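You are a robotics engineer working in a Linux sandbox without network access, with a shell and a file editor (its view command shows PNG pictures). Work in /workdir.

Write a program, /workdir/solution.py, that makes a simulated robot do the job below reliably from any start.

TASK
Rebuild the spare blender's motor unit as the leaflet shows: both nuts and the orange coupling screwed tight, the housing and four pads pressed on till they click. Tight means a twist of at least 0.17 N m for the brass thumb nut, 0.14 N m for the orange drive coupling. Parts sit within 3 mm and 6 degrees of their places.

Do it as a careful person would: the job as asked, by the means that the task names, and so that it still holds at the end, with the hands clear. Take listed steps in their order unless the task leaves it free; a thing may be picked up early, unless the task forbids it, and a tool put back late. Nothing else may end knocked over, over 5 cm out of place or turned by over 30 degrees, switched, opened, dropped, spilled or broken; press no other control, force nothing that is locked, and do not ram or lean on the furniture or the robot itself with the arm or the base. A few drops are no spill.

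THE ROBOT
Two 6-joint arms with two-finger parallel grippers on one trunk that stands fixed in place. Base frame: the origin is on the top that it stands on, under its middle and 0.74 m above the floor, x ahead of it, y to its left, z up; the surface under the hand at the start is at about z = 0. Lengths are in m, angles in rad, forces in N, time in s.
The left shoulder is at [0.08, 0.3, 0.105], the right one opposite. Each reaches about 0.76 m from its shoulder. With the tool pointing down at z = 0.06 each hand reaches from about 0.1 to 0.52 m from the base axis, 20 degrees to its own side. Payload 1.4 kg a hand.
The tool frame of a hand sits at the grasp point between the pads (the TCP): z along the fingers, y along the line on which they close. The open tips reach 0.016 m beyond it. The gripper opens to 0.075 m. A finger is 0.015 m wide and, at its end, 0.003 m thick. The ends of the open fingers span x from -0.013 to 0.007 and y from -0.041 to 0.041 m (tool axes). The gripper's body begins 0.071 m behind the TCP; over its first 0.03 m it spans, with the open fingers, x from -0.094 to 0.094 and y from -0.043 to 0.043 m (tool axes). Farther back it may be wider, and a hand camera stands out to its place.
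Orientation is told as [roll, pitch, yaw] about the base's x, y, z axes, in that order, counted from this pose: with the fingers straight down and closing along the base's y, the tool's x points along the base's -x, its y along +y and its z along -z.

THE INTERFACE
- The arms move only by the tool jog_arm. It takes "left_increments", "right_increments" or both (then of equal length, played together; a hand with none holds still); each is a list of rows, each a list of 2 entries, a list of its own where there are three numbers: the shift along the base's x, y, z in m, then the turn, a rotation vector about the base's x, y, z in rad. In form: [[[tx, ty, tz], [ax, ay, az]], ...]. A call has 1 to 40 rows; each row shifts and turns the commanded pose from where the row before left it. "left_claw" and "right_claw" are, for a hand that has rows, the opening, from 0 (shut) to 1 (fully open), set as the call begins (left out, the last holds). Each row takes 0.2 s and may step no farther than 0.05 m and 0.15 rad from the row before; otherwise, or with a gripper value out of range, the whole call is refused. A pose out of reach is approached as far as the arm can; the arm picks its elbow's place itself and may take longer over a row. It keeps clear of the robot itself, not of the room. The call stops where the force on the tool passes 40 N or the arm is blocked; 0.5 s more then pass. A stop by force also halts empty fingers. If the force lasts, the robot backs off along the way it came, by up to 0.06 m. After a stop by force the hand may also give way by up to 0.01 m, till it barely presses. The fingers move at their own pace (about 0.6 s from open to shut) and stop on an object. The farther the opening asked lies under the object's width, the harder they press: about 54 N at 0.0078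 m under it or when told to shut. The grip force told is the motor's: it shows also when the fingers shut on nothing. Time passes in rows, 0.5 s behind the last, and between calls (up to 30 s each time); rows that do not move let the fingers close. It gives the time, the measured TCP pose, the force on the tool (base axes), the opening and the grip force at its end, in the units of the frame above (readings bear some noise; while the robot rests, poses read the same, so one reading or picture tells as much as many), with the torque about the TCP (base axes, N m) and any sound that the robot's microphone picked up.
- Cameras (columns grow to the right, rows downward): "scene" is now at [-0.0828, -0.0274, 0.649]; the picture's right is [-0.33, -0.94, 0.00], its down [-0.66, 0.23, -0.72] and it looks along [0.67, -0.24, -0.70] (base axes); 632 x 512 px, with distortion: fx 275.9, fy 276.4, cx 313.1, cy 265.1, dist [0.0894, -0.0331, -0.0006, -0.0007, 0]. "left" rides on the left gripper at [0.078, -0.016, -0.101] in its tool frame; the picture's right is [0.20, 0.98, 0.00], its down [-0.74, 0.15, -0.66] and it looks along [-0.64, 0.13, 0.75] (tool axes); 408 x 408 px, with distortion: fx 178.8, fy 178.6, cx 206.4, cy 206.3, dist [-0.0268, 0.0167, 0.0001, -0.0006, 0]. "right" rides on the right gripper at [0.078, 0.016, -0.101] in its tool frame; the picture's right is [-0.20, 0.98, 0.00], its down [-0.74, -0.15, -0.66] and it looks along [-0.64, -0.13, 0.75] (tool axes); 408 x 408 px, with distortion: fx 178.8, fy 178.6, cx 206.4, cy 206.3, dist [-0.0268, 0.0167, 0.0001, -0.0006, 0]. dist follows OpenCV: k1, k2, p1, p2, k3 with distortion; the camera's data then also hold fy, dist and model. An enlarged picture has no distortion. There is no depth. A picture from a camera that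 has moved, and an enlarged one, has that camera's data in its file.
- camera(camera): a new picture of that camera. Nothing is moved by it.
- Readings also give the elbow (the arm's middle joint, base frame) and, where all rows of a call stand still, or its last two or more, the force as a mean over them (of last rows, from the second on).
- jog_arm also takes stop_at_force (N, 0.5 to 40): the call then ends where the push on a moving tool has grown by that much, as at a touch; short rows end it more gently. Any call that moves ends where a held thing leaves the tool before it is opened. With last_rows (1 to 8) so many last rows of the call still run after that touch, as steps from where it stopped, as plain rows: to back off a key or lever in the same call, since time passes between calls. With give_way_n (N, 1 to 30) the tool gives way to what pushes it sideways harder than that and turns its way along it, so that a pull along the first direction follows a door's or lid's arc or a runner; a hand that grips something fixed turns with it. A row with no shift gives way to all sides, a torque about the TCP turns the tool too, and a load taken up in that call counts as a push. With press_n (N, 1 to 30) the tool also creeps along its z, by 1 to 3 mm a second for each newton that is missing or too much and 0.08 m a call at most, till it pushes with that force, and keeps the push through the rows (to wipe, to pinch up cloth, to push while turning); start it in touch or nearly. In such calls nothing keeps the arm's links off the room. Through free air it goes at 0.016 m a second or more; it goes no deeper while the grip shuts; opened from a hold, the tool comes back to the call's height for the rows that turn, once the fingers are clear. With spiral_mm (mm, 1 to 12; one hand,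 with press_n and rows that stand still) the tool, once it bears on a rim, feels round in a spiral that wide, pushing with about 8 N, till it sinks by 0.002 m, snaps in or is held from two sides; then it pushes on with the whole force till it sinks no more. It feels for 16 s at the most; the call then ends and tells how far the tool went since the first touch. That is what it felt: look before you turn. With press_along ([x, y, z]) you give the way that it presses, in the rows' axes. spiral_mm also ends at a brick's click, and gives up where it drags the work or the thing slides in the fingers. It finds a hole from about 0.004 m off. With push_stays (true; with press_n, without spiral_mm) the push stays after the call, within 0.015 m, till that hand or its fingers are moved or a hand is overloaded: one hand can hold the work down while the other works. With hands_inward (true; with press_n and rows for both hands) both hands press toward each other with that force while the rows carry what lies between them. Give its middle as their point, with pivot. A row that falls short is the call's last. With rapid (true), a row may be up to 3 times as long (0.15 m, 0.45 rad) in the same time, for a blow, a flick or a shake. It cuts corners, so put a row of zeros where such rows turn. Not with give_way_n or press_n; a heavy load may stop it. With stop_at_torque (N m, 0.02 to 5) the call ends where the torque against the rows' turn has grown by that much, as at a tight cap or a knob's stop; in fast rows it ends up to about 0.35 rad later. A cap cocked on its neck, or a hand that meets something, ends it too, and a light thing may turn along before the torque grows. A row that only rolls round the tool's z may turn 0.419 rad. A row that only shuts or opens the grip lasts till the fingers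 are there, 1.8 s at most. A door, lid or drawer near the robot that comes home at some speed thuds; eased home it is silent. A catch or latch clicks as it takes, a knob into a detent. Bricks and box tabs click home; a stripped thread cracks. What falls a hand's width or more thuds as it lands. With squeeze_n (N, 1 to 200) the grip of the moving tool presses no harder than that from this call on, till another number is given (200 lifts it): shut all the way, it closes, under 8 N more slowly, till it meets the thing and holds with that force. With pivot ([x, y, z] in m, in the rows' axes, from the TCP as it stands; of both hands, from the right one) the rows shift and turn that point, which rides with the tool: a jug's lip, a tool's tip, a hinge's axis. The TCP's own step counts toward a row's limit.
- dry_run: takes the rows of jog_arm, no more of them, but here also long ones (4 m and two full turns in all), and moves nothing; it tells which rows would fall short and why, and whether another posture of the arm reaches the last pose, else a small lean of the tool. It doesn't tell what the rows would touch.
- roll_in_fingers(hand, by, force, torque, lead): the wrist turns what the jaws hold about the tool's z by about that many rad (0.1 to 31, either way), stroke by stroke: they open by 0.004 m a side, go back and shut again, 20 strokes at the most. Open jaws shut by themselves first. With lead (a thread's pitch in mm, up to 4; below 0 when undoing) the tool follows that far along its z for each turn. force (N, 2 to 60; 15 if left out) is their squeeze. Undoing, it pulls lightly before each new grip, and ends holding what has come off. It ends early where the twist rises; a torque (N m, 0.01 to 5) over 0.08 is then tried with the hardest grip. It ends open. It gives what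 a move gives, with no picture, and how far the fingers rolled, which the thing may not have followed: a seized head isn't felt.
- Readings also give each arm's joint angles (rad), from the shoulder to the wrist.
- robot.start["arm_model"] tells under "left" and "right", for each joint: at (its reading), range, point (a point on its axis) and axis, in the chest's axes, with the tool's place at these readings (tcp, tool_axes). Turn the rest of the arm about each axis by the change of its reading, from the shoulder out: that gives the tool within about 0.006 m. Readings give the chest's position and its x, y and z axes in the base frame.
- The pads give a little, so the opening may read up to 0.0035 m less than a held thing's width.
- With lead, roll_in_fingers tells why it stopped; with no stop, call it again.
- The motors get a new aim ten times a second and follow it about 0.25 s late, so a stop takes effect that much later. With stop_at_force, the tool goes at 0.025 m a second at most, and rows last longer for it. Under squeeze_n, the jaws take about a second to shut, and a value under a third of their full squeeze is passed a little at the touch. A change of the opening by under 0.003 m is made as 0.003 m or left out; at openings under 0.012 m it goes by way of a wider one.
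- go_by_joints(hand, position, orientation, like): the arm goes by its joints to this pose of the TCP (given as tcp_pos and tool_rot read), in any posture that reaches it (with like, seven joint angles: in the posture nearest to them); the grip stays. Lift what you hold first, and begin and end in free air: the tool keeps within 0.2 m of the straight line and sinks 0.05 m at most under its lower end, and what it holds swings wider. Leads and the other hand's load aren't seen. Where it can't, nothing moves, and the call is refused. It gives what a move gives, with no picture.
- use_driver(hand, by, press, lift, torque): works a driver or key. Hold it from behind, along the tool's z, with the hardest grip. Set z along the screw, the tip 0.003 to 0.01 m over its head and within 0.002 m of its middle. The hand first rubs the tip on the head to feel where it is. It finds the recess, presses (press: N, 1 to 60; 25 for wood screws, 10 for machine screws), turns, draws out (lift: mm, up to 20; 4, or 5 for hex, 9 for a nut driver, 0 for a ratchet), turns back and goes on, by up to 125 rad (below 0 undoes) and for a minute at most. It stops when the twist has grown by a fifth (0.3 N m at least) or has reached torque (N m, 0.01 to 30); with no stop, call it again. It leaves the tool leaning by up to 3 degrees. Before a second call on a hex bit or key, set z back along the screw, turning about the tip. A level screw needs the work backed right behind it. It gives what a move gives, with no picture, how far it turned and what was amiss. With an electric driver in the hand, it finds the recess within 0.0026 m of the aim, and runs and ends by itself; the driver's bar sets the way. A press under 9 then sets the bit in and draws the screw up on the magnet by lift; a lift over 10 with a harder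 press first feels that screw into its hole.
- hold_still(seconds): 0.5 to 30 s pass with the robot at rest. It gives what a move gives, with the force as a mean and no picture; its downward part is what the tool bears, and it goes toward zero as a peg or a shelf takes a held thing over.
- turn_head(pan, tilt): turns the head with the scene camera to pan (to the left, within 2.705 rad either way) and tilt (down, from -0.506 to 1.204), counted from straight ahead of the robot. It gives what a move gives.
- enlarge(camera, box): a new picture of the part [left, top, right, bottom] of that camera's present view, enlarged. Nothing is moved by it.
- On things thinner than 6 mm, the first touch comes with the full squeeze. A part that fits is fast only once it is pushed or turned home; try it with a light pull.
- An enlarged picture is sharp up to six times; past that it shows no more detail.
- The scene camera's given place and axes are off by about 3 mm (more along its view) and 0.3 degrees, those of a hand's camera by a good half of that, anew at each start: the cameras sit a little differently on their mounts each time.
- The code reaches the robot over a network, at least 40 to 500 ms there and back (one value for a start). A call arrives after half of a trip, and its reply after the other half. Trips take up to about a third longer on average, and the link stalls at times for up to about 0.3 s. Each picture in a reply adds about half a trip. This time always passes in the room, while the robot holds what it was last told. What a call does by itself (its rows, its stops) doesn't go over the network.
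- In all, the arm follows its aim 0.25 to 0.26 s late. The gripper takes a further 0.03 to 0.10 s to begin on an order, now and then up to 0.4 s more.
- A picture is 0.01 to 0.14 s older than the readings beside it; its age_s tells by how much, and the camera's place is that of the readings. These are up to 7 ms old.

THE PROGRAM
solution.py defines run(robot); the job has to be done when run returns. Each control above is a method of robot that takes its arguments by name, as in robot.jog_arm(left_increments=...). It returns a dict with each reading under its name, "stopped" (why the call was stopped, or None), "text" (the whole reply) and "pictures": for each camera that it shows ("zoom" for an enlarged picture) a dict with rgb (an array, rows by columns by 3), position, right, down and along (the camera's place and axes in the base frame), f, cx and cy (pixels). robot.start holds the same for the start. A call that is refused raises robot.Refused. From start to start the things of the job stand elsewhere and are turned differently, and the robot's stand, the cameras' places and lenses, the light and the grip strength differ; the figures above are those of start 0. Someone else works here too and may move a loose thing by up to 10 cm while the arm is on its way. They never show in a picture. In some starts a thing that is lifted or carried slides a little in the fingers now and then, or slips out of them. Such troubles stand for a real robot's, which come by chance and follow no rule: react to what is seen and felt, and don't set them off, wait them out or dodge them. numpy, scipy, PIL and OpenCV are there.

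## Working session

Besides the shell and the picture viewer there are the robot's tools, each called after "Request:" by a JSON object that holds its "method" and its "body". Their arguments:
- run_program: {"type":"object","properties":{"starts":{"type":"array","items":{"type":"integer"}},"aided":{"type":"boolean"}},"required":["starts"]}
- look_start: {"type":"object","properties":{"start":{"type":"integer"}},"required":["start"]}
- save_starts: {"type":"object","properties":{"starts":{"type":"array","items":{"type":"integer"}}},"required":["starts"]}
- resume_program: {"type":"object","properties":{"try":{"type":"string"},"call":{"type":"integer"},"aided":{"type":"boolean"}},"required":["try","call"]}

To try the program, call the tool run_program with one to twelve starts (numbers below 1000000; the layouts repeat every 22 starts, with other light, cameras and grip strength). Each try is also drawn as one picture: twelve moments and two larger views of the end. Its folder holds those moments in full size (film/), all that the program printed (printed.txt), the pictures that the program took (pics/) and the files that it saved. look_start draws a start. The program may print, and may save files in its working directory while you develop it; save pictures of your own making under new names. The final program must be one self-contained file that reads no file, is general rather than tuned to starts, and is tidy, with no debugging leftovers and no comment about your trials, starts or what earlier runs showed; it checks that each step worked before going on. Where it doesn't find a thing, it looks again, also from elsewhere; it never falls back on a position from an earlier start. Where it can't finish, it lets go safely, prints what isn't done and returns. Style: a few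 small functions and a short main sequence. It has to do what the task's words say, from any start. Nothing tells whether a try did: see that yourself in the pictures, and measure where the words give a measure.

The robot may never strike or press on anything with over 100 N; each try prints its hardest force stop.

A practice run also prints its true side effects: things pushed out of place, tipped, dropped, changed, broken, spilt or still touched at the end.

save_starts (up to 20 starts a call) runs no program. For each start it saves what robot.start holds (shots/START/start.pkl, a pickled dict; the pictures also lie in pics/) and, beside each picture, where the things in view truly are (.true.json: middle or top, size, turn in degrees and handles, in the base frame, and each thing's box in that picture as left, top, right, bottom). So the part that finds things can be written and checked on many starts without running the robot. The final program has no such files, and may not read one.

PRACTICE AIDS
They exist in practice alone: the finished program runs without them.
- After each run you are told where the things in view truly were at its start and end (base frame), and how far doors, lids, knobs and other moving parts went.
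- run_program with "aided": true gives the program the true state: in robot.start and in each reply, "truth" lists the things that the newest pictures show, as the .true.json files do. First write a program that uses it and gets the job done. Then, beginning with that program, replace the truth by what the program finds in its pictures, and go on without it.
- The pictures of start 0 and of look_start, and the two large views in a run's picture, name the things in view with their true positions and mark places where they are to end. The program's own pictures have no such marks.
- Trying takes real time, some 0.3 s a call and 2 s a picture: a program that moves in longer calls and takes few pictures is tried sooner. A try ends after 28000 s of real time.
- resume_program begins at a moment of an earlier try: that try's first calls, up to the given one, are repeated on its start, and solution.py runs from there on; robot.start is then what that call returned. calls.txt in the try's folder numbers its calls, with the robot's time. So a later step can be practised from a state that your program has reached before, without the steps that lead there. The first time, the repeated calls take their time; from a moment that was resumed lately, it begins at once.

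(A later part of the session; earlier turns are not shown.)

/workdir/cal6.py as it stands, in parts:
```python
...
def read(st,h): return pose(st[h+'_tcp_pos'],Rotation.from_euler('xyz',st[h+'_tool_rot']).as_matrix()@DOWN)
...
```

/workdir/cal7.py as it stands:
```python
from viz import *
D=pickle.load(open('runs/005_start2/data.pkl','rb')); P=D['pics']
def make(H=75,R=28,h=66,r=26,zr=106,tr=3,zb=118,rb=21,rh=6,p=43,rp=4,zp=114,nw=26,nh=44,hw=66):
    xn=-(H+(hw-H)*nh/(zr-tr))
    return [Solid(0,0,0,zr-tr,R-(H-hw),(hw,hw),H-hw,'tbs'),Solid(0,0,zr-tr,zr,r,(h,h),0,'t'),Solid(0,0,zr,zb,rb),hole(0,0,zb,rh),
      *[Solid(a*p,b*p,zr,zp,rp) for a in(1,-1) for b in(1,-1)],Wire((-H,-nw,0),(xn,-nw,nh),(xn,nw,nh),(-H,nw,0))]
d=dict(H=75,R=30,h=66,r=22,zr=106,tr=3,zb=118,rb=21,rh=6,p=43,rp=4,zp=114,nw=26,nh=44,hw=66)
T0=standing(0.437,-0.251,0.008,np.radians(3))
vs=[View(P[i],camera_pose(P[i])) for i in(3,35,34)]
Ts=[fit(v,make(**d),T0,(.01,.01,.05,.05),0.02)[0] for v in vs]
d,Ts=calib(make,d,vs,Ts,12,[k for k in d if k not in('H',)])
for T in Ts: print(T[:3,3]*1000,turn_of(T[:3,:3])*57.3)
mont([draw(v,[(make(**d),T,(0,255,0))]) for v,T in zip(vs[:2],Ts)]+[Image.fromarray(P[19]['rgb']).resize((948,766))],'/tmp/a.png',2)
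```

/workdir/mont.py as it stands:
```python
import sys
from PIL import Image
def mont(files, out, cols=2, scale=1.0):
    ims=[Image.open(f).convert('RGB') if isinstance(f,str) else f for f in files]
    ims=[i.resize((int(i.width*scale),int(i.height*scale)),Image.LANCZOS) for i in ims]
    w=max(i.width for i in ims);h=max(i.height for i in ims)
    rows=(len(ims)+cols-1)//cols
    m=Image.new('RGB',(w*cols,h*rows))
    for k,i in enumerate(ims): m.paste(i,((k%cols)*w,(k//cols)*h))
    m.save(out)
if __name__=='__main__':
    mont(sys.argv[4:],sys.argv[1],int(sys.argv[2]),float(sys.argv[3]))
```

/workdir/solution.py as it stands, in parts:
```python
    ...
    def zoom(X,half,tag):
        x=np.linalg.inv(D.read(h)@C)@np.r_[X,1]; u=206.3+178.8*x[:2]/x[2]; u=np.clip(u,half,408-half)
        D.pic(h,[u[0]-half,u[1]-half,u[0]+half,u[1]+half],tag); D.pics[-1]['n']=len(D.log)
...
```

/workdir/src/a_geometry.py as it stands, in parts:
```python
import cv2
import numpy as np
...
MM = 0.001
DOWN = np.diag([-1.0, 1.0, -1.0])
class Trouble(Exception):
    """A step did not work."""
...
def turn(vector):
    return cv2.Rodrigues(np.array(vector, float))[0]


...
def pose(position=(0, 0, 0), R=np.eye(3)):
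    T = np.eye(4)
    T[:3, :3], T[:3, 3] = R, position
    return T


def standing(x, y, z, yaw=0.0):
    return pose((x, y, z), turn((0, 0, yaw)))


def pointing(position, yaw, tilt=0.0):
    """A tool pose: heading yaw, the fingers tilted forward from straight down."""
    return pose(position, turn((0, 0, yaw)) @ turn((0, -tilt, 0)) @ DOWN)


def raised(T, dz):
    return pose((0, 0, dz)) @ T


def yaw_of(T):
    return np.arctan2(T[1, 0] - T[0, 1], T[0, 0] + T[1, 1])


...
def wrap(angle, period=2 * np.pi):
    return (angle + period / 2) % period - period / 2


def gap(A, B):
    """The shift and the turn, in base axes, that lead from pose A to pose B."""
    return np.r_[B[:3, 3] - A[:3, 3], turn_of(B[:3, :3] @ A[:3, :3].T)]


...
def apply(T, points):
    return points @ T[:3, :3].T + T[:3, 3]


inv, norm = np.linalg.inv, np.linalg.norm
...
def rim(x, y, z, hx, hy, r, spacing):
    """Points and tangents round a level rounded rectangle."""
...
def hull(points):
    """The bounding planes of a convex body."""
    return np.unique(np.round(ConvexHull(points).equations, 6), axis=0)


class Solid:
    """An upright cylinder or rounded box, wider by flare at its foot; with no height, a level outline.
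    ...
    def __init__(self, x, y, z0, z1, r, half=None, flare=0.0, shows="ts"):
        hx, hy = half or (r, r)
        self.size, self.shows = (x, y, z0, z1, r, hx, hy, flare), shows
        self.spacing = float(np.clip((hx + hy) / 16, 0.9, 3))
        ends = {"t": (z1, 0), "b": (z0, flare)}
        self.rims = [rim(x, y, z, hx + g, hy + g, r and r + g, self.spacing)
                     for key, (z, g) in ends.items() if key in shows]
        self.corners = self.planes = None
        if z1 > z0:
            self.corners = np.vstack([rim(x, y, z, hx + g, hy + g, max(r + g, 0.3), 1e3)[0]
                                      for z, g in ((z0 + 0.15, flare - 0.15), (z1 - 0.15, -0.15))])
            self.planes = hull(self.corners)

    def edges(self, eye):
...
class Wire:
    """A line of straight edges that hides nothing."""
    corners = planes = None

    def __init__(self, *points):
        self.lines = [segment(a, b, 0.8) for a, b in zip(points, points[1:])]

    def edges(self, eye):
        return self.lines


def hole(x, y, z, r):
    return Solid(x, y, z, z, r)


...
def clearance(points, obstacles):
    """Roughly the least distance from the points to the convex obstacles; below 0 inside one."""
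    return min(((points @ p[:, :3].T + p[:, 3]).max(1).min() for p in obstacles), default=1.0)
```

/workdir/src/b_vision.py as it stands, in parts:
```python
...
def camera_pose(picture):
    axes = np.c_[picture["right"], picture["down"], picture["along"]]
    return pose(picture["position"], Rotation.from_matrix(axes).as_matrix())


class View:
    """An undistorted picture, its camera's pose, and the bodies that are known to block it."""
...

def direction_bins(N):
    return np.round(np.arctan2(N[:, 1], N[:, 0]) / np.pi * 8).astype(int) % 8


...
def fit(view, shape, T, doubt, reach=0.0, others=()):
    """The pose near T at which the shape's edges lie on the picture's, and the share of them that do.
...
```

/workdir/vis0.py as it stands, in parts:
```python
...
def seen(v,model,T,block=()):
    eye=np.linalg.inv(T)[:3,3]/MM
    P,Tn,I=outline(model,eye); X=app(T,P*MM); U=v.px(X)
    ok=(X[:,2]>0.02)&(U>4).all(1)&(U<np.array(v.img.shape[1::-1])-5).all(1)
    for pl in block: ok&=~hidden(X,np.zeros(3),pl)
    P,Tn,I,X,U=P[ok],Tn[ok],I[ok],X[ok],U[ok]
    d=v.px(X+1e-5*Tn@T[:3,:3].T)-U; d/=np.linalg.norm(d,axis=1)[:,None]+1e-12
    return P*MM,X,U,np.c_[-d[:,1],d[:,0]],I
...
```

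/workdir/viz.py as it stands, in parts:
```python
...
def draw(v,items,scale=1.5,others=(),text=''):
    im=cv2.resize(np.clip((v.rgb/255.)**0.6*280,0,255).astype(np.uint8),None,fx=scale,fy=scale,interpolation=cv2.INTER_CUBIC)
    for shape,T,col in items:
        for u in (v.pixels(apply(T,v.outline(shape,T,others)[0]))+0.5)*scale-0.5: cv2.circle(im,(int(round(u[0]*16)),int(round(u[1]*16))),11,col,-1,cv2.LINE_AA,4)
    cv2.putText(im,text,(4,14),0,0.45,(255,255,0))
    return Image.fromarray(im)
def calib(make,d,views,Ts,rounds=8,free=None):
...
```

View /tmp/a.png

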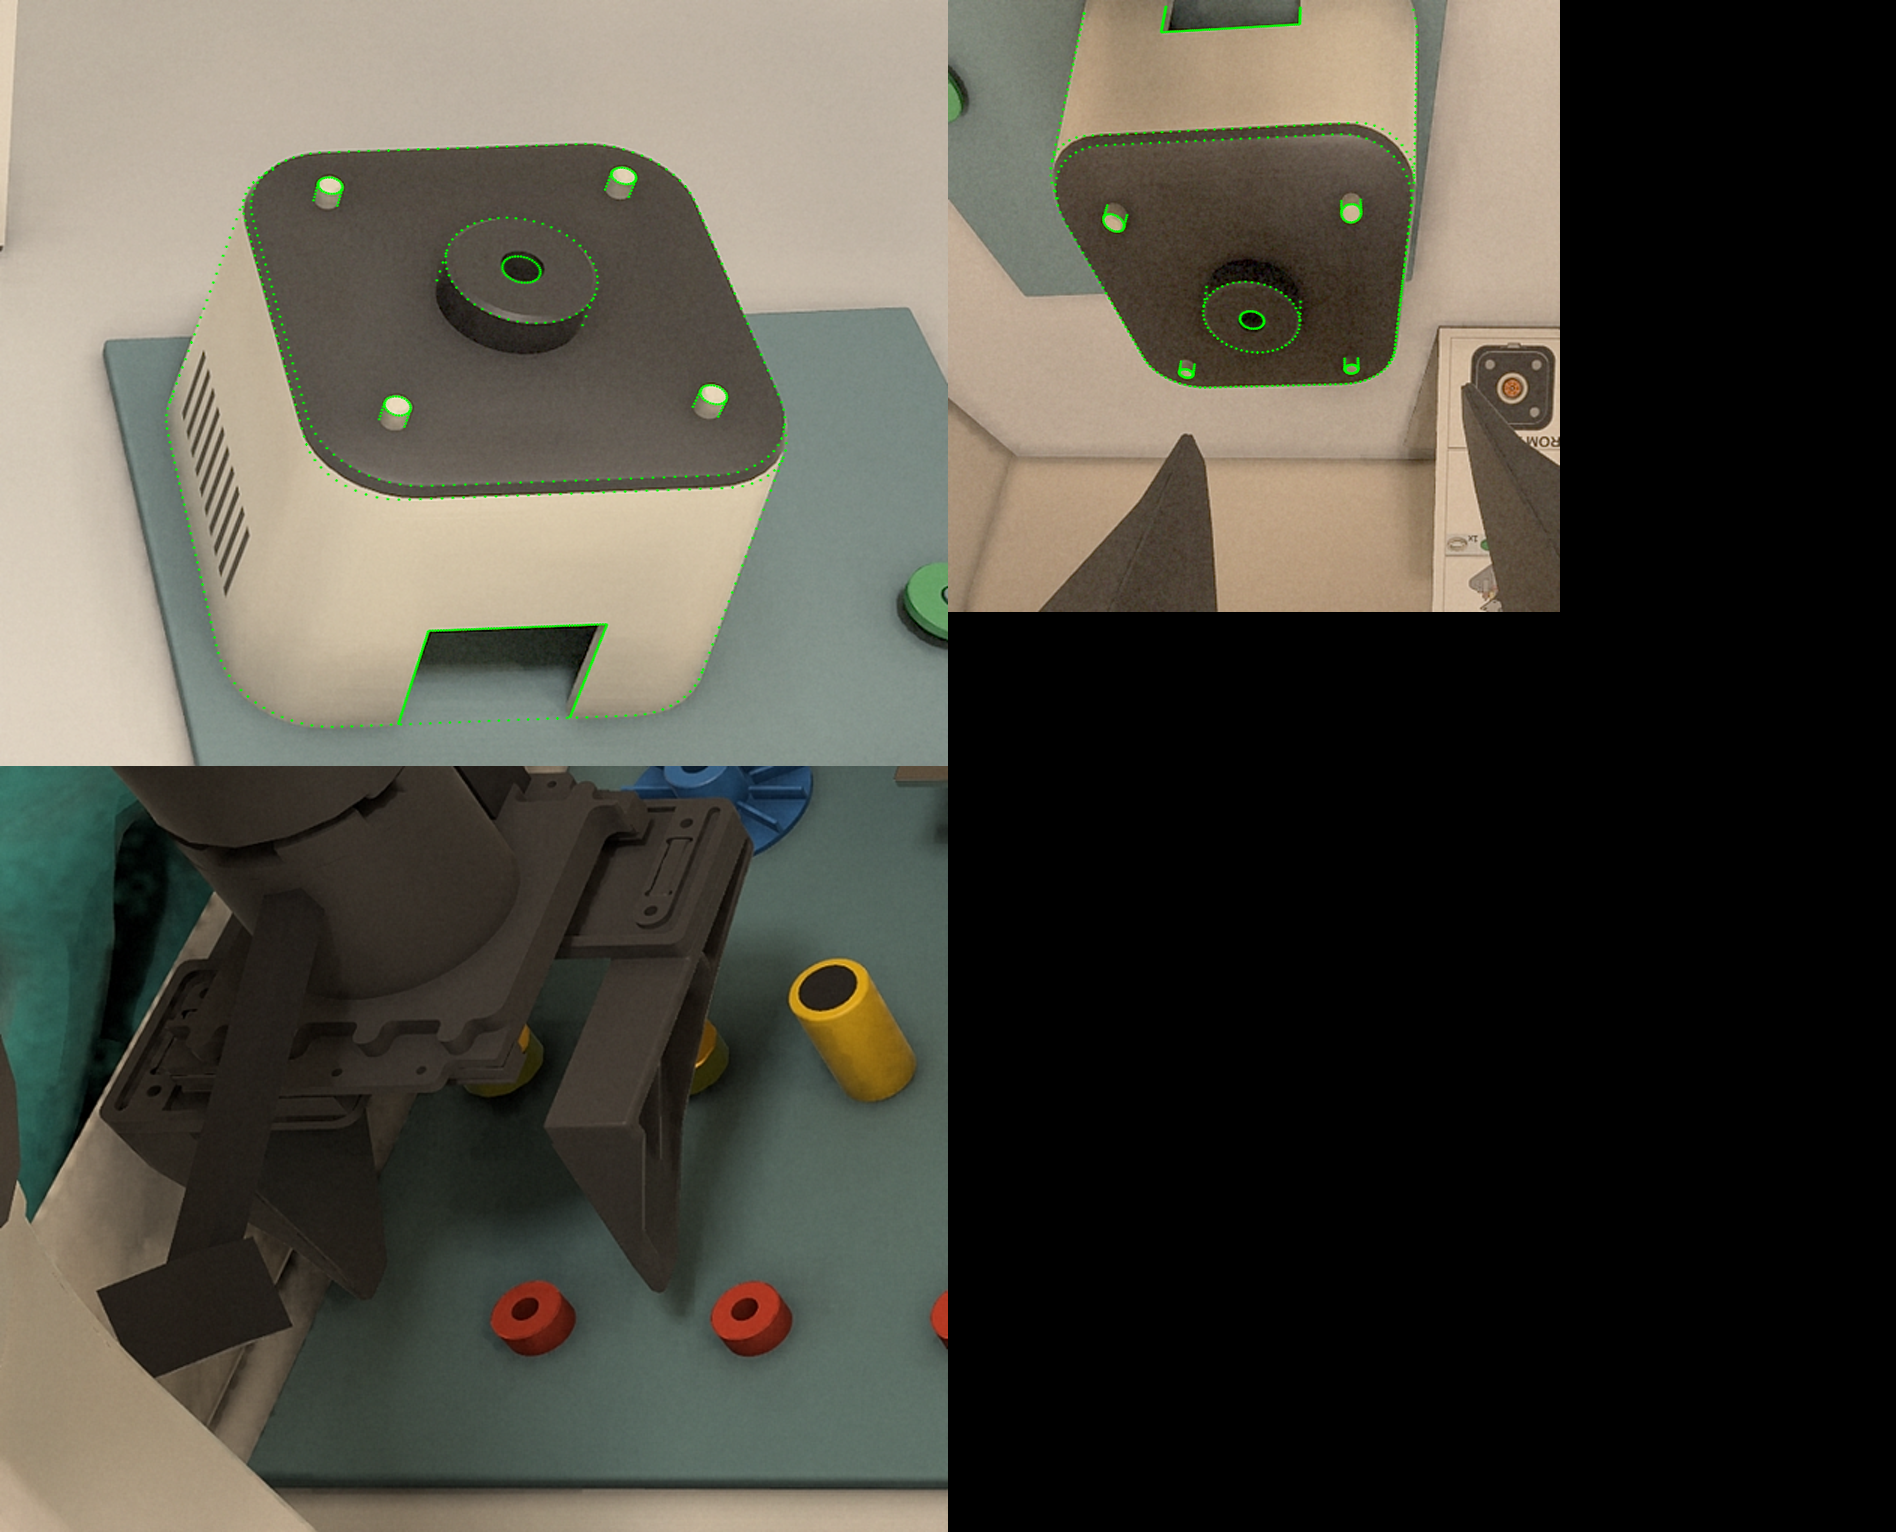

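```bash
cd /workdir
python - <<'E'
import re
s=open('src/a_geometry.py').read()
s=s.replace('''        self.corners = self.planes = None
        if z1 > z0:
            self.corners = np.vstack([rim(x, y, z, hx + g, hy + g, max(r + g, 0.3), 1e3)[0]
                                      for z, g in ((z0 + 0.15, flare - 0.15), (z1 - 0.15, -0.15))])
            self.planes = hull(self.corners)
''','''        self.planes, self.surface = None, np.zeros((0, 3))
        if z1 > z0:
            self.planes = hull(self.rings([(z0 + 0.15, flare - 0.15), (z1 - 0.15, -0.15)], 1e3))
            sides = np.linspace((z0, flare), (z1, 0), int((z1 - z0) / 8) + 2)
            self.surface = self.rings([*sides, *[(z1, -g) for g in np.arange(8, min(hx, hy), 8)]], 8)

    def rings(self, levels, spacing):
        """Points round the solid at these heights, each with its growth in width."""
        x, y, _, _, r, hx, hy, _ = self.size
        return np.vstack([rim(x, y, z, hx + g, hy + g, max(r + g, 0.3), spacing)[0] for z, g in levels])
''')
s=s.replace("    corners = planes = None\n","    planes, surface = None, np.zeros((0, 3))\n")
s=s.replace('''    return min(((points @ p[:, :3].T + p[:, 3]).max(1).min() for p in obstacles), default=1.0)''','''    return min((points @ p[:, :3].T + p[:, 3]).max(1).min(initial=1.0) for p in obstacles)''')
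open('src/a_geometry.py','w').write(s)
E
cat > src/c_parts.py <<'E'
from b_vision import *  # dev


# ---------------------------------------------------------------- the parts

class Part:
    """A kind of part. Its frame is at the middle of its foot; the switch's side of the unit is -x.

    seats: (x, y, z, entry) in the chassis's frame, where entry is the foot's height as it meets its guide.
    grip: (the width between the fingers, the height of their tips over the foot, the top of what they hold).
    period: the turn after which it looks the same, 0 if it is round.
    """

    def __init__(self, name, shape, grip, seats=(), period=0.0, squeeze=15, across=None):
        self.name, self.shape, self.period, self.squeeze, self.across = name, shape, period, squeeze, across
        self.width, self.tips, self.top = np.array(grip) * MM
        self.seats = [(pose(np.array(s[:3]) * MM), (s[3] - s[2]) * MM) for s in seats]
        self.surface = np.vstack([s.surface for s in shape])
        self.radius, self.height = norm(self.surface[:, :2], axis=1).max(), self.surface[:, 2].max()
        self.planes = hull(self.surface)


def tube(r, bore, height, shows="ts"):
    return [Solid(0, 0, 0, height, r, shows=shows), hole(0, 0, height, bore)]


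CORNERS = [(1, 1), (-1, -1), (1, -1), (-1, 1)]
PINS = [(22 * a, 46 * b, 88 if a == b else 80.3) for a, b in CORNERS]
PEGS = [(43.8 * a, 43.8 * b) for a, b in CORNERS]

CHASSIS = Part("chassis", [
    Solid(0, 0, 4.6, 14.7, 29.7, (78.5, 78.5), shows="tbs"),
    Solid(52.3, 0, 14.7, 25.4, 14), hole(52.3, 0, 25.4, 11.2),
    *[Solid(-66.3, y, 14.7, 30.1, 2.6) for y in (17, -17)],
    *[Solid(x, y, 14.7, 59.3, 7.5, flare=1.6) for x, y, _ in PINS],
    *[Solid(x, y, 59.3, top, 3 if top > 85 else 2.7) for x, y, top in PINS],
], grip=(16, 36, 59), period=2 * np.pi, squeeze=50)
CAPACITOR = Part("capacitor", [Solid(0, 0, 0, 41.3, 11, shows="tbs"), hole(0, 0, 42, 7.95)],
                 grip=(22, 24, 41), seats=[(52.3, 0, 14.5, 25.4)])
SWITCH = Part("switch", [
    Solid(0, 0, 0, 42, 0, (9, 25), shows="tbs"), Solid(-13.5, 0, 6, 28, 0, (4.5, 11), shows=""),
    hole(0, 17.15, 42, 3.6), hole(0, -17.15, 42, 3.6),
], grip=(50, 22, 42), seats=[(-66.3, 0, 14.5, 30.1)], period=2 * np.pi, squeeze=20, across=0.0)
MOUNT = Part("mount", tube(9, 3.5, 9.7, "tbs"), grip=(18, 2.5, 10),
             seats=[(x, y, 59.3, top) for x, y, top in PINS], squeeze=8)
MOTOR = Part("motor", [
    Solid(0, 0, 0, 51.8, 6, (28, 28), shows=""), Solid(0, 0, 51.8, 55, 0, (32, 56), shows="tbs"),
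    Solid(0, 0, 55, 74.8, 14.85), Solid(0, 0, 74.8, 128, 3.85),
    *[hole(x, y, 55, 3.65) for x, y, _ in PINS],
], grip=(29.7, 58, 75), seats=[(0, 0, 17.2, 36.2)], period=np.pi, squeeze=54)
NUT = Part("nut", [Solid(0, 0, 2.8, 14, 11.3, shows="tbs"), hole(0, 0, 14, 3.4)], grip=(22.4, 4, 14),
           seats=[(x, y, 72.2, top) for x, y, top in PINS[:2]])
FAN = Part("fan", [Solid(0, 0, 0, 2, 29, shows="t"), Solid(0, 0, 2, 18.5, 10), hole(0, 0, 18.5, 4.4)],
           grip=(20, 10, 18.5), seats=[(0, 0, 92, 145.2)])
HOUSING = Part("housing", [
    Solid(0, 0, 0, 96.2, 22.5, (67, 67), 8, "tbs"), Solid(0, 0, 96.2, 101, 27, (66.4, 66.4), shows="t"),
    Solid(0, 0, 101, 115.3, 21), hole(0, 0, 115.3, 5.3), *[Solid(x, y, 101, 108.5, 3.5) for x, y in PEGS],
    Wire((-75, -26, 0), (-71.5, -26, 42), (-71.5, 26, 42), (-75, 26, 0)),
], grip=(42, 103, 115), seats=[(0, 0, 14.5, 56.5)], period=2 * np.pi, squeeze=54)
RING = Part("ring", tube(29, 21.6, 11.5, "tbs"), grip=(58, 2.5, 11.5), seats=[(0, 0, 115.5, 130)], squeeze=10)
WASHER = Part("washer", tube(14, 4.3, 3.8, "tbs"), grip=(28, 0, 4), seats=[(0, 0, 130, 145.2)], squeeze=10)
COUPLING = Part("coupling", [*tube(16, 4.3, 12, "tbs"), Solid(0, 0, 12, 18, 0.5, shows="")], grip=(32, 3, 12),
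                seats=[(0, 0, 134, 145.2)])
PAD = Part("pad", [Solid(0, 0, 0, 13, 9, shows="tbs")], grip=(18, 4, 14),
           seats=[(x, y, 115.5, 123) for x, y in PEGS], squeeze=25)


class Thing:
    """One part and where it is."""

    def __init__(self, part, T):
        self.part, self.T, self.seated = part, T, False

    def __str__(self):
        return self.part.name

    def surface(self):
        return apply(self.T, self.part.surface)

    def bodies(self):
        return bodies(self.part.shape, self.T)


# ---------------------------------------------------------------- the hand, in its tool frame

TIP = 0.014
FINGER = np.array([(7, 0, 14), (7, 2.5, 14), (-8, 0, 15), (-8, 2.5, 15), (8, 0, -63), (8, 24, -55),
                   (4, 25, -63), (-62, 0, -63), (-50, 24, -63)])


def box(low, high):
    return np.array(list(itertools.product(*zip(low, high))))


@functools.lru_cache(None)
def hand_hulls(opening):
    """The corners and planes of the two fingers, the gripper's body and its camera, at an opening in mm."""
    half = max(45, opening / 2 + 26)
    blocks = [(FINGER + (0, opening / 2, 0)) * (1, s, 1) for s in (1, -1)]
    blocks += [box((-85, -half, -190), (9, half, -64)), box((9, -38, -135), (102, 38, -88))]
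    return np.vstack(blocks) * MM, [hull(b * MM) for b in blocks]


def finger_wires(opening):
    """The fingers' edges that the hand's own camera sees, at an opening in mm."""
    lines = [[(6.45, 2.85, 12.5), (6.6, 7.45, -13.5), (6.55, 22.5, -49.5)],
             [(-6.35, 0, 13.5), (-42.4, 0, -34.5)], [(6.4, 0, 13.4), (-5.3, 0, 14.4)]]
    return [Wire(*(np.array(line) + (0, opening / 2, 0)) * (1, s, 1)) for line in lines for s in (1, -1)]
E
sed -i 's/^import cv2$/import functools\nimport itertools\n\nimport cv2/' src/a_geometry.py
cat > src/d_arm.py <<'E'
from c_parts import *  # dev


# ---------------------------------------------------------------- an arm

JOINTS = [0, 1, 3, 4, 5, 6]
FULL_OPENING = 0.075


class Arm:
    """One arm. Its joint readings are off by offsets, which it learns from what its camera sees."""

    def __init__(self, robot, side, readings):
        self.robot, self.side, self.readings = robot, side, readings
        model, chest = robot.start["arm_model"][side], np.array(robot.start["chest position"])
        self.zero, self.limits, points, axes = (np.array(model[k])[JOINTS] for k in ("at", "range", "point", "axis"))
        self.points, self.axes = points + chest, axes / norm(axes, axis=1)[:, None]
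        self.home = pose(model["tcp"] + chest, Rotation.from_matrix(np.transpose(model["tool_axes"])).as_matrix())
        self.offsets, self.doubt = np.zeros(6), np.eye(6) * 0.03 ** 2
        self.mount = inv(self.forward(self.q)[0]) @ camera_pose(robot.start["pictures"][side])
        self.held = self.hold = None

    @property
    def q(self):
        return np.array(self.readings[self.side + "_joint angles"])[JOINTS]

    @property
    def opening(self):
        return self.readings[self.side + "_grip_width"]

    @property
    def tool(self):
        return self.tool_at(self.q)

    def tool_at(self, q):
        return self.forward(q + self.offsets)[0]

    def bearing(self, T):
        return np.arctan2(*(T[:2, 3] - self.points[0, :2])[::-1])

    def forward(self, q):
        """The tool's pose at these joint angles, and its Jacobian."""
        T, axes, points = np.eye(4), [], []
        for axis, point, angle in zip(self.axes, self.points, q - self.zero):
            axes.append(T[:3, :3] @ axis)
            points.append(apply(T, point))
            R = turn(axis * angle)
            T = T @ pose(point - R @ point, R)
        T = T @ self.home
        return T, np.c_[np.cross(axes, T[:3, 3] - np.array(points)), axes].T

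    def solve(self, T, margin=0.0):
        """The joint readings at which the tool is truly at T, or None if they come within margin of a limit."""
        bearing = self.bearing(T)
        roll = wrap(yaw_of(T @ pose(R=DOWN)) - bearing)
        q = np.array([bearing * self.axes[0, 2], 0.3, 1.6, 1.1, np.pi / 2, roll * np.sign(self.axes[5, 2])])
        for _ in range(25):
            F, J = self.forward(q)
            miss = gap(F, T)
            if abs(miss).max() < 2e-5:
                q = q - self.offsets
                return q if (abs(q - self.limits.mean(1)) < np.ptp(self.limits, axis=1) / 2 - margin).all() else None
            step = np.linalg.solve(J.T @ J + 1e-6 * np.eye(6), J.T @ miss)
            q = q + step * min(1, 0.5 / abs(step).max())
        return None

    def learn(self, seen, known, doubt):
        """Improve the offsets from a thing seen at one pose and known, within doubt (shift, turn), at another."""
        tool, J = self.forward(self.q + self.offsets)
        J[:3] += np.cross(J[3:].T, seen[:3, 3] - tool[:3, 3]).T
        gain = self.doubt @ J.T @ inv(J @ self.doubt @ J.T + np.diag(np.square(doubt)))
        self.offsets = self.offsets + gain @ gap(seen, known)
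        self.doubt = self.doubt - gain @ J @ self.doubt
        return self.tool @ inv(tool) @ seen

    # -- moving

    def call(self, control, **arguments):
        reply = getattr(self.robot, control)(**arguments)
        self.readings.update(reply)
        return reply

    def play(self, path, pace=0.035, spin=0.14, opening=None, **options):
        """Jog through these joint readings, counted from where the arm is; tells why it stopped, if it did."""
        rows, poses = [], [self.forward(q)[0] for q in [self.q, *path]]
        for A, B in zip(poses, poses[1:]):
            step = gap(A, B)
            n = int(max(norm(step[:3]) / pace, norm(step[3:]) / spin)) + 1
            rows += [[list(step[:3] / n), list(step[3:] / n)]] * n
        if opening is not None:
            options[self.side + "_claw"] = float(np.clip(opening / FULL_OPENING, 0, 1))
        for i in range(0, len(rows), 40):
            reply = self.call("jog_arm", **{self.side + "_increments": rows[i:i + 40]}, **options)
            if reply["stopped"]:
                return reply["stopped"]
        return None

    def joints_for(self, T):
        q = self.solve(T, -0.02)
        if q is None:
            raise Trouble(f"the {self.side} arm cannot reach {np.round(T[:3, 3], 3)}")
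        return q

    def move(self, *poses, **options):
        return self.play([self.joints_for(T) for T in poses], **options)

    def grip(self, opening, squeeze=200):
        self.play([self.q], opening=opening, squeeze_n=squeeze)

    # -- seeing

    def view(self, points, margin=0.01):
        """An enlarged picture from the hand's camera that holds these points."""
        tool, wide = self.tool, self.robot.start["pictures"][self.side]
        blockers = [planes @ inv(tool) for planes in hand_hulls(round(self.opening / MM))[1][:3]]
        return zoom(self.robot, self.side, wide, tool @ self.mount, points, margin, blockers)

    def find_mount(self):
        """Measure where the camera sits, from the edges of the open fingers."""
        tool, wires = self.tool, finger_wires(self.opening / MM)
        view = self.view(apply(tool, box((-0.007, -0.045, -0.035), (0.007, 0.045, TIP))), 0.004)
        view.blockers = []
        T, score = fit(view, wires, tool, (0.003, 0.003, 0.002, 0.002), 0.004)
        if score > 0.4:
            self.mount = inv(T) @ tool @ self.mount
E
python - <<'E'
s=open('/workdir/src/b_vision.py').read()
s=s.replace('''def direction_bins(N):''','''def zoom(robot, camera, wide, T, points, margin, blockers=()):
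    """An enlarged view that holds the points with a margin round them; the camera is at pose T."""
    X = apply(inv(T), points)
    depth, size = np.maximum(X[:, 2:], 0.02), np.array(wide["rgb"].shape[1::-1])
    middle, spare = (wide["cx"], wide["cy"]) + wide["f"] * X[:, :2] / depth, wide["f"] * margin / depth
    low, high = np.clip((middle - spare).min(0), 0, size), np.clip((middle + spare).max(0), 0, size)
    half = size / 2 * max(((high - low) / size).max(), 1 / 6)
    centre = np.clip((low + high) / 2, half, size - half)
    reply = robot.enlarge(camera=camera, box=[float(v) for v in (*centre - half, *centre + half)])
    return View(reply["pictures"]["zoom"], T, blockers)


def direction_bins(N):''')
open('/workdir/src/b_vision.py','w').write(s)
E
cat > /tmp/t.py <<'E'
import sys,pickle,time; sys.path.insert(0,'/workdir/src')
from d_arm import *
np.set_printoptions(linewidth=200,suppress=True,precision=3)
class R: start=pickle.load(open('/workdir/shots/0/start.pkl','rb'))
for s in('left','right'):
    a=Arm(R,s,dict(R.start)); print(a.mount[:3,3],a.q,a.solve(a.tool))
    t=time.time()
    for y in(-1.5,0,1.5): print(a.solve(pointing((0.2,0.2*(1 if s=='left' else -1),0.05),y)))
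    print(time.time()-t)
D=pickle.load(open('/workdir/runs/006_start2/data.pkl','rb')); R.start=D['start']; a=Arm(R,'left',dict(R.start))
E=[]
for p in D['pics']:
    a.readings=p['state']; E.append(gap(a.tool@a.mount,camera_pose(p))*1000)
print(np.std(E,0),np.abs(E).max(0),np.mean(E,0))
print(D['log'][3]['text'])
E
python /tmp/t.py
```

```text
[ 0.078 -0.015 -0.101] [0.009 0.442 1.335 1.384 1.564 0.01 ] [0.009 0.442 1.335 1.384 1.564 0.01 ]
[ 0.788 -0.226  2.325  1.042  1.571 -0.712]
[ 0.497 -0.199  2.305  1.036  1.571  0.497]
[ 0.373 -0.442  2.465  1.118  1.571  1.873]
0.015090227127075195
[ 0.077  0.016 -0.101] [-0.785  0.086  1.766  1.286  1.581 -0.78 ] [-0.785  0.086  1.766  1.286  1.581 -0.78 ]
[ 0.375 -0.442  2.465  1.118  1.571  1.875]
[ 0.499 -0.198  2.304  1.035  1.571  0.498]
[ 0.789 -0.224  2.324  1.041  1.571 -0.711]
0.015539407730102539
[0.272 0.261 0.261 1.572 1.172 0.94 ] [1.138 0.581 0.728 4.173 3.606 3.981] [ 0.484  0.113 -0.005 -1.15  -1.229 -1.476]
time_s: 7.1
left_tcp_pos: [0.1954, 0.1026, 0.0573]
left_tool_rot: [-0.003, 0.007, -0.89]
left_ft_force: [-0.3, 2.3, -0.5]
left_mean force: [-1.03, 2.6, -0.49]
left_moment: [0.0, 0.04, 0.03]
left_grip_width: 0.0449
left_finger_force: 0.1
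left_joint angles: [0.955, 0.087, 0.0, 2.009, 1.052, 1.567, 0.065]
left_elbow: [0.0849, 0.2649, 0.3679]
right_tcp_pos: [0.3971, -0.2968, 0.1305]
right_tool_rot: [0.007, 0.0, -0.004]
right_ft_force: [0.5, 0.5, -0.7]
right_mean force: [0.19, -0.22, -0.05]
right_moment: [-0.01, -0.03, -0.02]
right_grip_width: 0.0749
right_finger_force: 0.1
right_joint angles: [0.005, 0.431, 0.0, 1.278, 1.435, 1.564, 0.009]
right_elbow: [0.1902, -0.2988, 0.345]
left joints allow a turn about the tool's z of: [2.269, -2.094]
chest position: [0.0, 0.0001, 0.1052]
chest axes: [[1.0, 0.0, 0.0], [0.0, 1.0, 0.0], [0.0, 0.0, 1.0]]
head pan, tilt: [0.003, 0.906]
```

```bash
cd /workdir && cat > /tmp/t.py <<'E'
import sys,pickle,time; sys.path.insert(0,'/workdir/src')
from d_arm import *
np.set_printoptions(linewidth=200,suppress=True,precision=3)
class R: pass
D=pickle.load(open('/workdir/runs/006_start2/data.pkl','rb')); R.start=D['start']; a=Arm(R,'left',dict(R.start))
def read(st,h): return pose(st[h+'_tcp_pos'],Rotation.from_euler('xyz',st[h+'_tool_rot']).as_matrix()@DOWN)
E=[];F=[]
for p in D['pics']:
    a.readings=p['state']; E.append(gap(read(p['state'],'left')@a.mount,camera_pose(p))*1000); F.append(gap(read(p['state'],'left'),a.tool)*1000)
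print(np.std(E,0),np.abs(E).max(0),np.mean(E,0))
print(np.std(F,0),np.abs(F).max(0),np.mean(F,0))
for l in D['log'][2:7]: print(l['left_joint angles'],l['left_tcp_pos'],l['left_tool_rot'],l['right_joint angles'],l['right_tcp_pos'],l['right_tool_rot'])
for p in D['pics'][:4]: print(list(p['position']),list(p['along']),p['box'],p['f'],p['cx'],p['cy'])
print(R.start['pictures']['left']['f'],R.start['pictures']['left']['cx'])
E
python /tmp/t.py
```

```text
[0.224 0.195 0.209 1.236 1.194 0.933] [1.018 0.745 0.659 2.958 3.359 4.019] [ 0.574  0.217  0.223 -1.188 -1.518 -1.464]
[0.204 0.169 0.207 0.883 0.922 0.931] [0.522 0.496 0.595 1.726 2.423 3.05 ] [ 0.115  0.099  0.243 -0.038 -0.289  0.012]
[0.953, 0.084, 0.0, 2.009, 1.054, 1.566, 0.065] [0.1955, 0.1029, 0.0578] [-0.005, 0.007, -0.889] [0.005, 0.431, 0.0, 1.278, 1.435, 1.564, 0.009] [0.3971, -0.2968, 0.1305] [0.007, 0.0, -0.004]
[0.955, 0.087, 0.0, 2.009, 1.052, 1.567, 0.065] [0.1954, 0.1026, 0.0573] [-0.003, 0.007, -0.89] [0.005, 0.431, 0.0, 1.278, 1.435, 1.564, 0.009] [0.3971, -0.2968, 0.1305] [0.007, 0.0, -0.004]
[0.953, 0.086, 0.0, 2.009, 1.051, 1.567, 0.063] [0.196, 0.1022, 0.0572] [-0.004, 0.003, -0.89] [0.005, 0.431, 0.0, 1.278, 1.435, 1.564, 0.009] [0.3971, -0.2968, 0.1305] [0.007, 0.0, -0.004]
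[0.955, 0.087, 0.0, 2.009, 1.051, 1.569, 0.065] [0.196, 0.1022, 0.0572] [-0.002, 0.005, -0.891] [0.005, 0.431, 0.0, 1.278, 1.435, 1.564, 0.009] [0.3971, -0.2968, 0.1305] [0.007, 0.0, -0.004]
[0.688, 0.429, 0.0, 1.299, 1.403, 1.573, 0.005] [0.3224, 0.0841, 0.1253] [0.002, -0.01, -0.682] [0.005, 0.431, 0.0, 1.278, 1.435, 1.564, 0.009] [0.3971, -0.2968, 0.1305] [0.007, 0.0, -0.004]
[np.float64(0.1351), np.float64(0.1527), np.float64(0.1595)] [np.float64(0.5025), np.float64(-0.4135), np.float64(-0.7593)] [70, 120, 340, 390] 267.1 205.7 130.5
[np.float64(0.1351), np.float64(0.1527), np.float64(0.1595)] [np.float64(0.5025), np.float64(-0.4136), np.float64(-0.7592)] [140, 140, 280, 280] 516.7 193.2 193.1
[np.float64(0.1351), np.float64(0.1523), np.float64(0.1591)] [np.float64(0.5021), np.float64(-0.4129), np.float64(-0.7599)] [70, 120, 340, 390] 267.1 205.7 130.5
[np.float64(0.1351), np.float64(0.1523), np.float64(0.1591)] [np.float64(0.5021), np.float64(-0.413), np.float64(-0.7598)] [140, 140, 280, 280] 516.7 193.2 193.1
178.8 206.4
```

```bash
cd /workdir && python - <<'E'
s=open('src/d_arm.py').read()
s=s.replace('''        return np.array(self.readings[self.side + "_joint angles"])[JOINTS]
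''','''        """The joint readings, made finer by the reading of the tool's place."""
        q = np.array(self.readings[self.side + "_joint angles"])[JOINTS]
        T, J = self.forward(q)
        return q + 0.7 * np.linalg.pinv(J[:3]) @ (self.readings[self.side + "_tcp_pos"] - T[:3, 3])
''')
open('src/d_arm.py','w').write(s)
E
cat > src/e_plan.py <<'E'
from d_arm import *  # dev


# ---------------------------------------------------------------- planning

SPARE = 0.016  # how much wider than a part the fingers open for it
HOVER = 0.014  # how far over its guide a part is lined up
MAT = 0.008


def room(tool, opening, points, load=None):
    """The clearance between these points and the hand, with the planes of what it carries."""
    corners, planes = hand_hulls(round(opening / MM))
    local = apply(inv(tool), points)
    near = local[norm(local - (0, 0, -0.04), axis=1) < 0.22]
    high = apply(tool, corners[corners[:, 2] < 0])[:, 2].min() - MAT
    return min(high, clearance(near, planes + ([] if load is None else [load])))


def grasp(part, T, yaw, tilt):
    """The tool pose that holds a part which stands at T."""
    tips = part.tips + 0.006 * abs(np.sin(tilt))
    overlap = min((part.top - tips) / 2, 0.007)
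    middle = pointing(T[:3, 3] + (0, 0, tips + overlap), yaw, tilt)
    return middle @ pose((0.001, 0, overlap / np.cos(tilt) - TIP))


def awkwardness(arm, tool, lift, opening, points):
    """What it costs to work at this tool pose, coming from lift higher up; infinite where the arm cannot."""
    postures = [arm.solve(raised(tool, dz), 0.05) for dz in (0, lift)]
    if any(q is None for q in postures):
        return np.inf
    free = min(room(raised(tool, dz), opening, points) for dz in (0, lift / 2, lift))
    slack = min((np.ptp(arm.limits, axis=1) / 2 - abs(q - arm.limits.mean(1))).min() for q in postures)
    return (0.15 * abs(postures[0][5]) + 2 * max(0, 0.15 - slack)
            + 40 * max(0, 0.012 - free) + 1000 * max(0, 0.001 - free))


def plan_grip(arm, thing, goal, lift, points, tilts=(0, 0.15, 0.3, 0.45, 0.6)):
    """The best tool poses (at the thing, at its goal) for moving it; at the goal it comes down from lift."""
    part, best = thing.part, (np.inf, None, None)
    around = np.arange(-9, 10) * 0.2
    picks = arm.bearing(thing.T) + around if part.across is None else yaw_of(thing.T) + part.across + np.array([0, np.pi])

    for tilt in tilts:
        @functools.cache
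        def option(at_goal, yaw):
            tool = grasp(part, goal if at_goal else thing.T, yaw, tilt)
            return awkwardness(arm, tool, lift if at_goal else 0.04, part.width + SPARE, points), tool

        for yaw in picks:
            cost, pick = option(False, yaw)
            if cost + tilt < best[0]:
                turns = np.arange(0, 6, part.period) if part.period else None
                yaws = yaw + yaw_of(goal) - yaw_of(thing.T) + turns if part.period else arm.bearing(goal) + around
                more, place = min((option(True, y) for y in yaws), key=lambda o: o[0])
                best = min(best, (cost + more + tilt, pick, place), key=lambda o: o[0])
    return best
E
cat > devtruth.py <<'E'
import sys,pickle,json,glob; sys.path.insert(0,'/workdir/src')
import numpy as np
def truths(k):
    T=[]
    for f in glob.glob(f'/workdir/shots/{k}/pics/*.true.json'):
        j=json.load(open(f))
        for t in (j if isinstance(j,list) else j['things']):
            if not any(u['name']==t['name'] and np.allclose(u['centre'],t['centre'],atol=0.004) for u in T): T.append(t)
    return T
def things_of(T,M):
    K={'chassis':M.CHASSIS,'block':M.SWITCH,'capacitor':M.CAPACITOR,'mount':M.MOUNT,'motor':M.MOTOR,'fan':M.FAN,'ring':M.RING,'washer':M.WASHER,'nut':M.NUT,'housing':M.HOUSING,'pad':M.PAD,'coupling':M.COUPLING}
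    out=[]
    for t in T:
        p=K[t['name'].split()[-1]]; X=M.standing(*t['centre'][:2],t['foot_top_z'][0],np.radians(t['yaw']+90))
        if p is M.SWITCH: X=X@M.pose((0.0045,0,0))
        out.append(M.Thing(p,X))
    return out
E
cat > /tmp/t.py <<'E'
import sys,time; sys.path.insert(0,'/workdir')
from devtruth import *
import e_plan as M
from e_plan import *
np.set_printoptions(linewidth=200,suppress=True,precision=3)
class R: pass
mast=Solid(-5,0,0,400,28,flare=10).surface
for P,chi in(((0.15,0.06),0),((0.15,0.06),0.4),((0.16,0.05),0.8)):
  print(P,chi); U=standing(*P,0,chi)
  for k in (0,2,6,7,9,11,14):
    R.start=pickle.load(open(f'/workdir/shots/{k}/start.pkl','rb')); th=things_of(truths(k),M); A={s:Arm(R,s,dict(R.start)) for s in('left','right')}
    [t for t in th if t.part is CHASSIS][0].T=U; out=f'{k:2d} '
    for part in(CAPACITOR,SWITCH,MOUNT,MOTOR,NUT,FAN,HOUSING,RING,WASHER,PAD):
        a=A['right' if part in(HOUSING,RING,WASHER,PAD) else 'left']
        for t,(S,entry) in zip([t for t in th if t.part is part],part.seats):
            pts=np.vstack([mast]+[o.surface() for o in th if o is not t]); lift={MOTOR:0.085,HOUSING:0.14}.get(part,entry+HOVER)
            c,pick,place=plan_grip(a,t,U@S,lift,pts); t.T=U@S
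            out+=part.name[:3]+(' %.1f/%d/%d/%d '%(c,np.degrees(np.arccos(min(1,-pick[2,2]))),np.degrees(yaw_of(pick@pose(R=DOWN))),np.degrees(yaw_of(place@pose(R=DOWN)))) if pick is not None else ' XXX ')
    print(out)
E
time python /tmp/t.py
```

```text
Still running in the background as job /tmp/bash_jobs.1000/b7e506721727 (pid 1846).
```

```bash
kill -- -$(cat /tmp/bash_jobs.1000/b7e506721727/pid); cd /workdir; python - <<'E'
import sys,time,pickle; sys.path.insert(0,'/workdir/src')
from e_plan import *
np.set_printoptions(linewidth=200,suppress=True,precision=4)
class R: start=pickle.load(open('/workdir/shots/0/start.pkl','rb'))
for s in('left','right'):
    a=Arm(R,s,dict(R.start)); q=np.array([0,0,np.pi/2,np.pi/2,np.pi/2,0]); T,J=a.forward(q); print(T); print(J)
    T=np.eye(4)
    for axis, point, angle in zip(a.axes, a.points, q - a.zero):
        print(apply(T,point),T[:3,:3]@axis); Rm=turn(axis*angle); T=T@pose(point-Rm@point,Rm)
t=time.time()
for i in range(100): a.forward(q)
print((time.time()-t)*10,'ms')
P=np.random.rand(5000,3)*0.3; t=time.time()
for i in range(100): room(pose((.1,.1,.1)),0.03,P)
print((time.time()-t)*10,'ms',[len(p) for p in hand_hulls(30)[1]],len(HOUSING.surface),len(HOUSING.planes),len(MOTOR.planes))
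E
nproc; env | grep -i thread
```

```text
[[-1.      0.     -0.0001  0.2811]
 [ 0.      1.      0.      0.2998]
 [ 0.0001  0.     -1.      0.1885]
 [ 0.      0.      0.      1.    ]]
[[-0.      0.0837 -0.1803 -0.2403  0.     -0.    ]
 [-0.221  -0.      0.      0.      0.1663 -0.0439]
 [-0.     -0.201  -0.201   0.044   0.     -0.    ]
 [ 0.      0.0001  0.0001  0.0001  1.      0.0001]
 [ 0.      1.      1.      1.     -0.0001 -0.    ]
 [-1.      0.      0.      0.     -0.0001  1.    ]]
[0.0601 0.2998 0.0639] [ 0.  0. -1.]
[0.0801 0.2998 0.1048] [0.0001 1.     0.    ]
[0.0801 0.2998 0.3689] [0.0001 1.     0.    ]
[0.3251 0.2997 0.4289] [0.0001 1.     0.    ]
[0.3645 0.2998 0.3549] [ 1.     -0.0001 -0.0001]
[0.325  0.2998 0.3196] [ 0.0001 -0.      1.    ]
[[-1.      0.0001 -0.0001  0.2811]
 [ 0.0001  1.     -0.     -0.3002]
 [ 0.0001 -0.     -1.      0.1886]
 [ 0.      0.      0.      1.    ]]
[[-0.      0.0838 -0.1803 -0.2402 -0.      0.    ]
 [ 0.221  -0.      0.      0.     -0.1662  0.044 ]
 [ 0.     -0.201  -0.201   0.0441 -0.     -0.    ]
 [ 0.      0.0001  0.0001  0.0001 -1.     -0.0001]
 [ 0.      1.      1.      1.      0.0001 -0.    ]
 [ 1.      0.      0.      0.      0.0001 -1.    ]]
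[ 0.0601 -0.3002  0.0639] [0. 0. 1.]
[ 0.0801 -0.3001  0.1048] [0.0001 1.     0.    ]
[ 0.0801 -0.3001  0.3689] [0.0001 1.     0.    ]
[ 0.3252 -0.3002  0.4288] [0.0001 1.     0.    ]
[ 0.3646 -0.3002  0.3548] [-1.      0.0001  0.0001]
[ 0.3251 -0.3002  0.3195] [-0.0001 -0.     -1.    ]
0.4373288154602051 ms
3.942394256591797 ms [11, 11, 6, 6] 1988 234 82
2bash: kill: (-1846) - No such process
```

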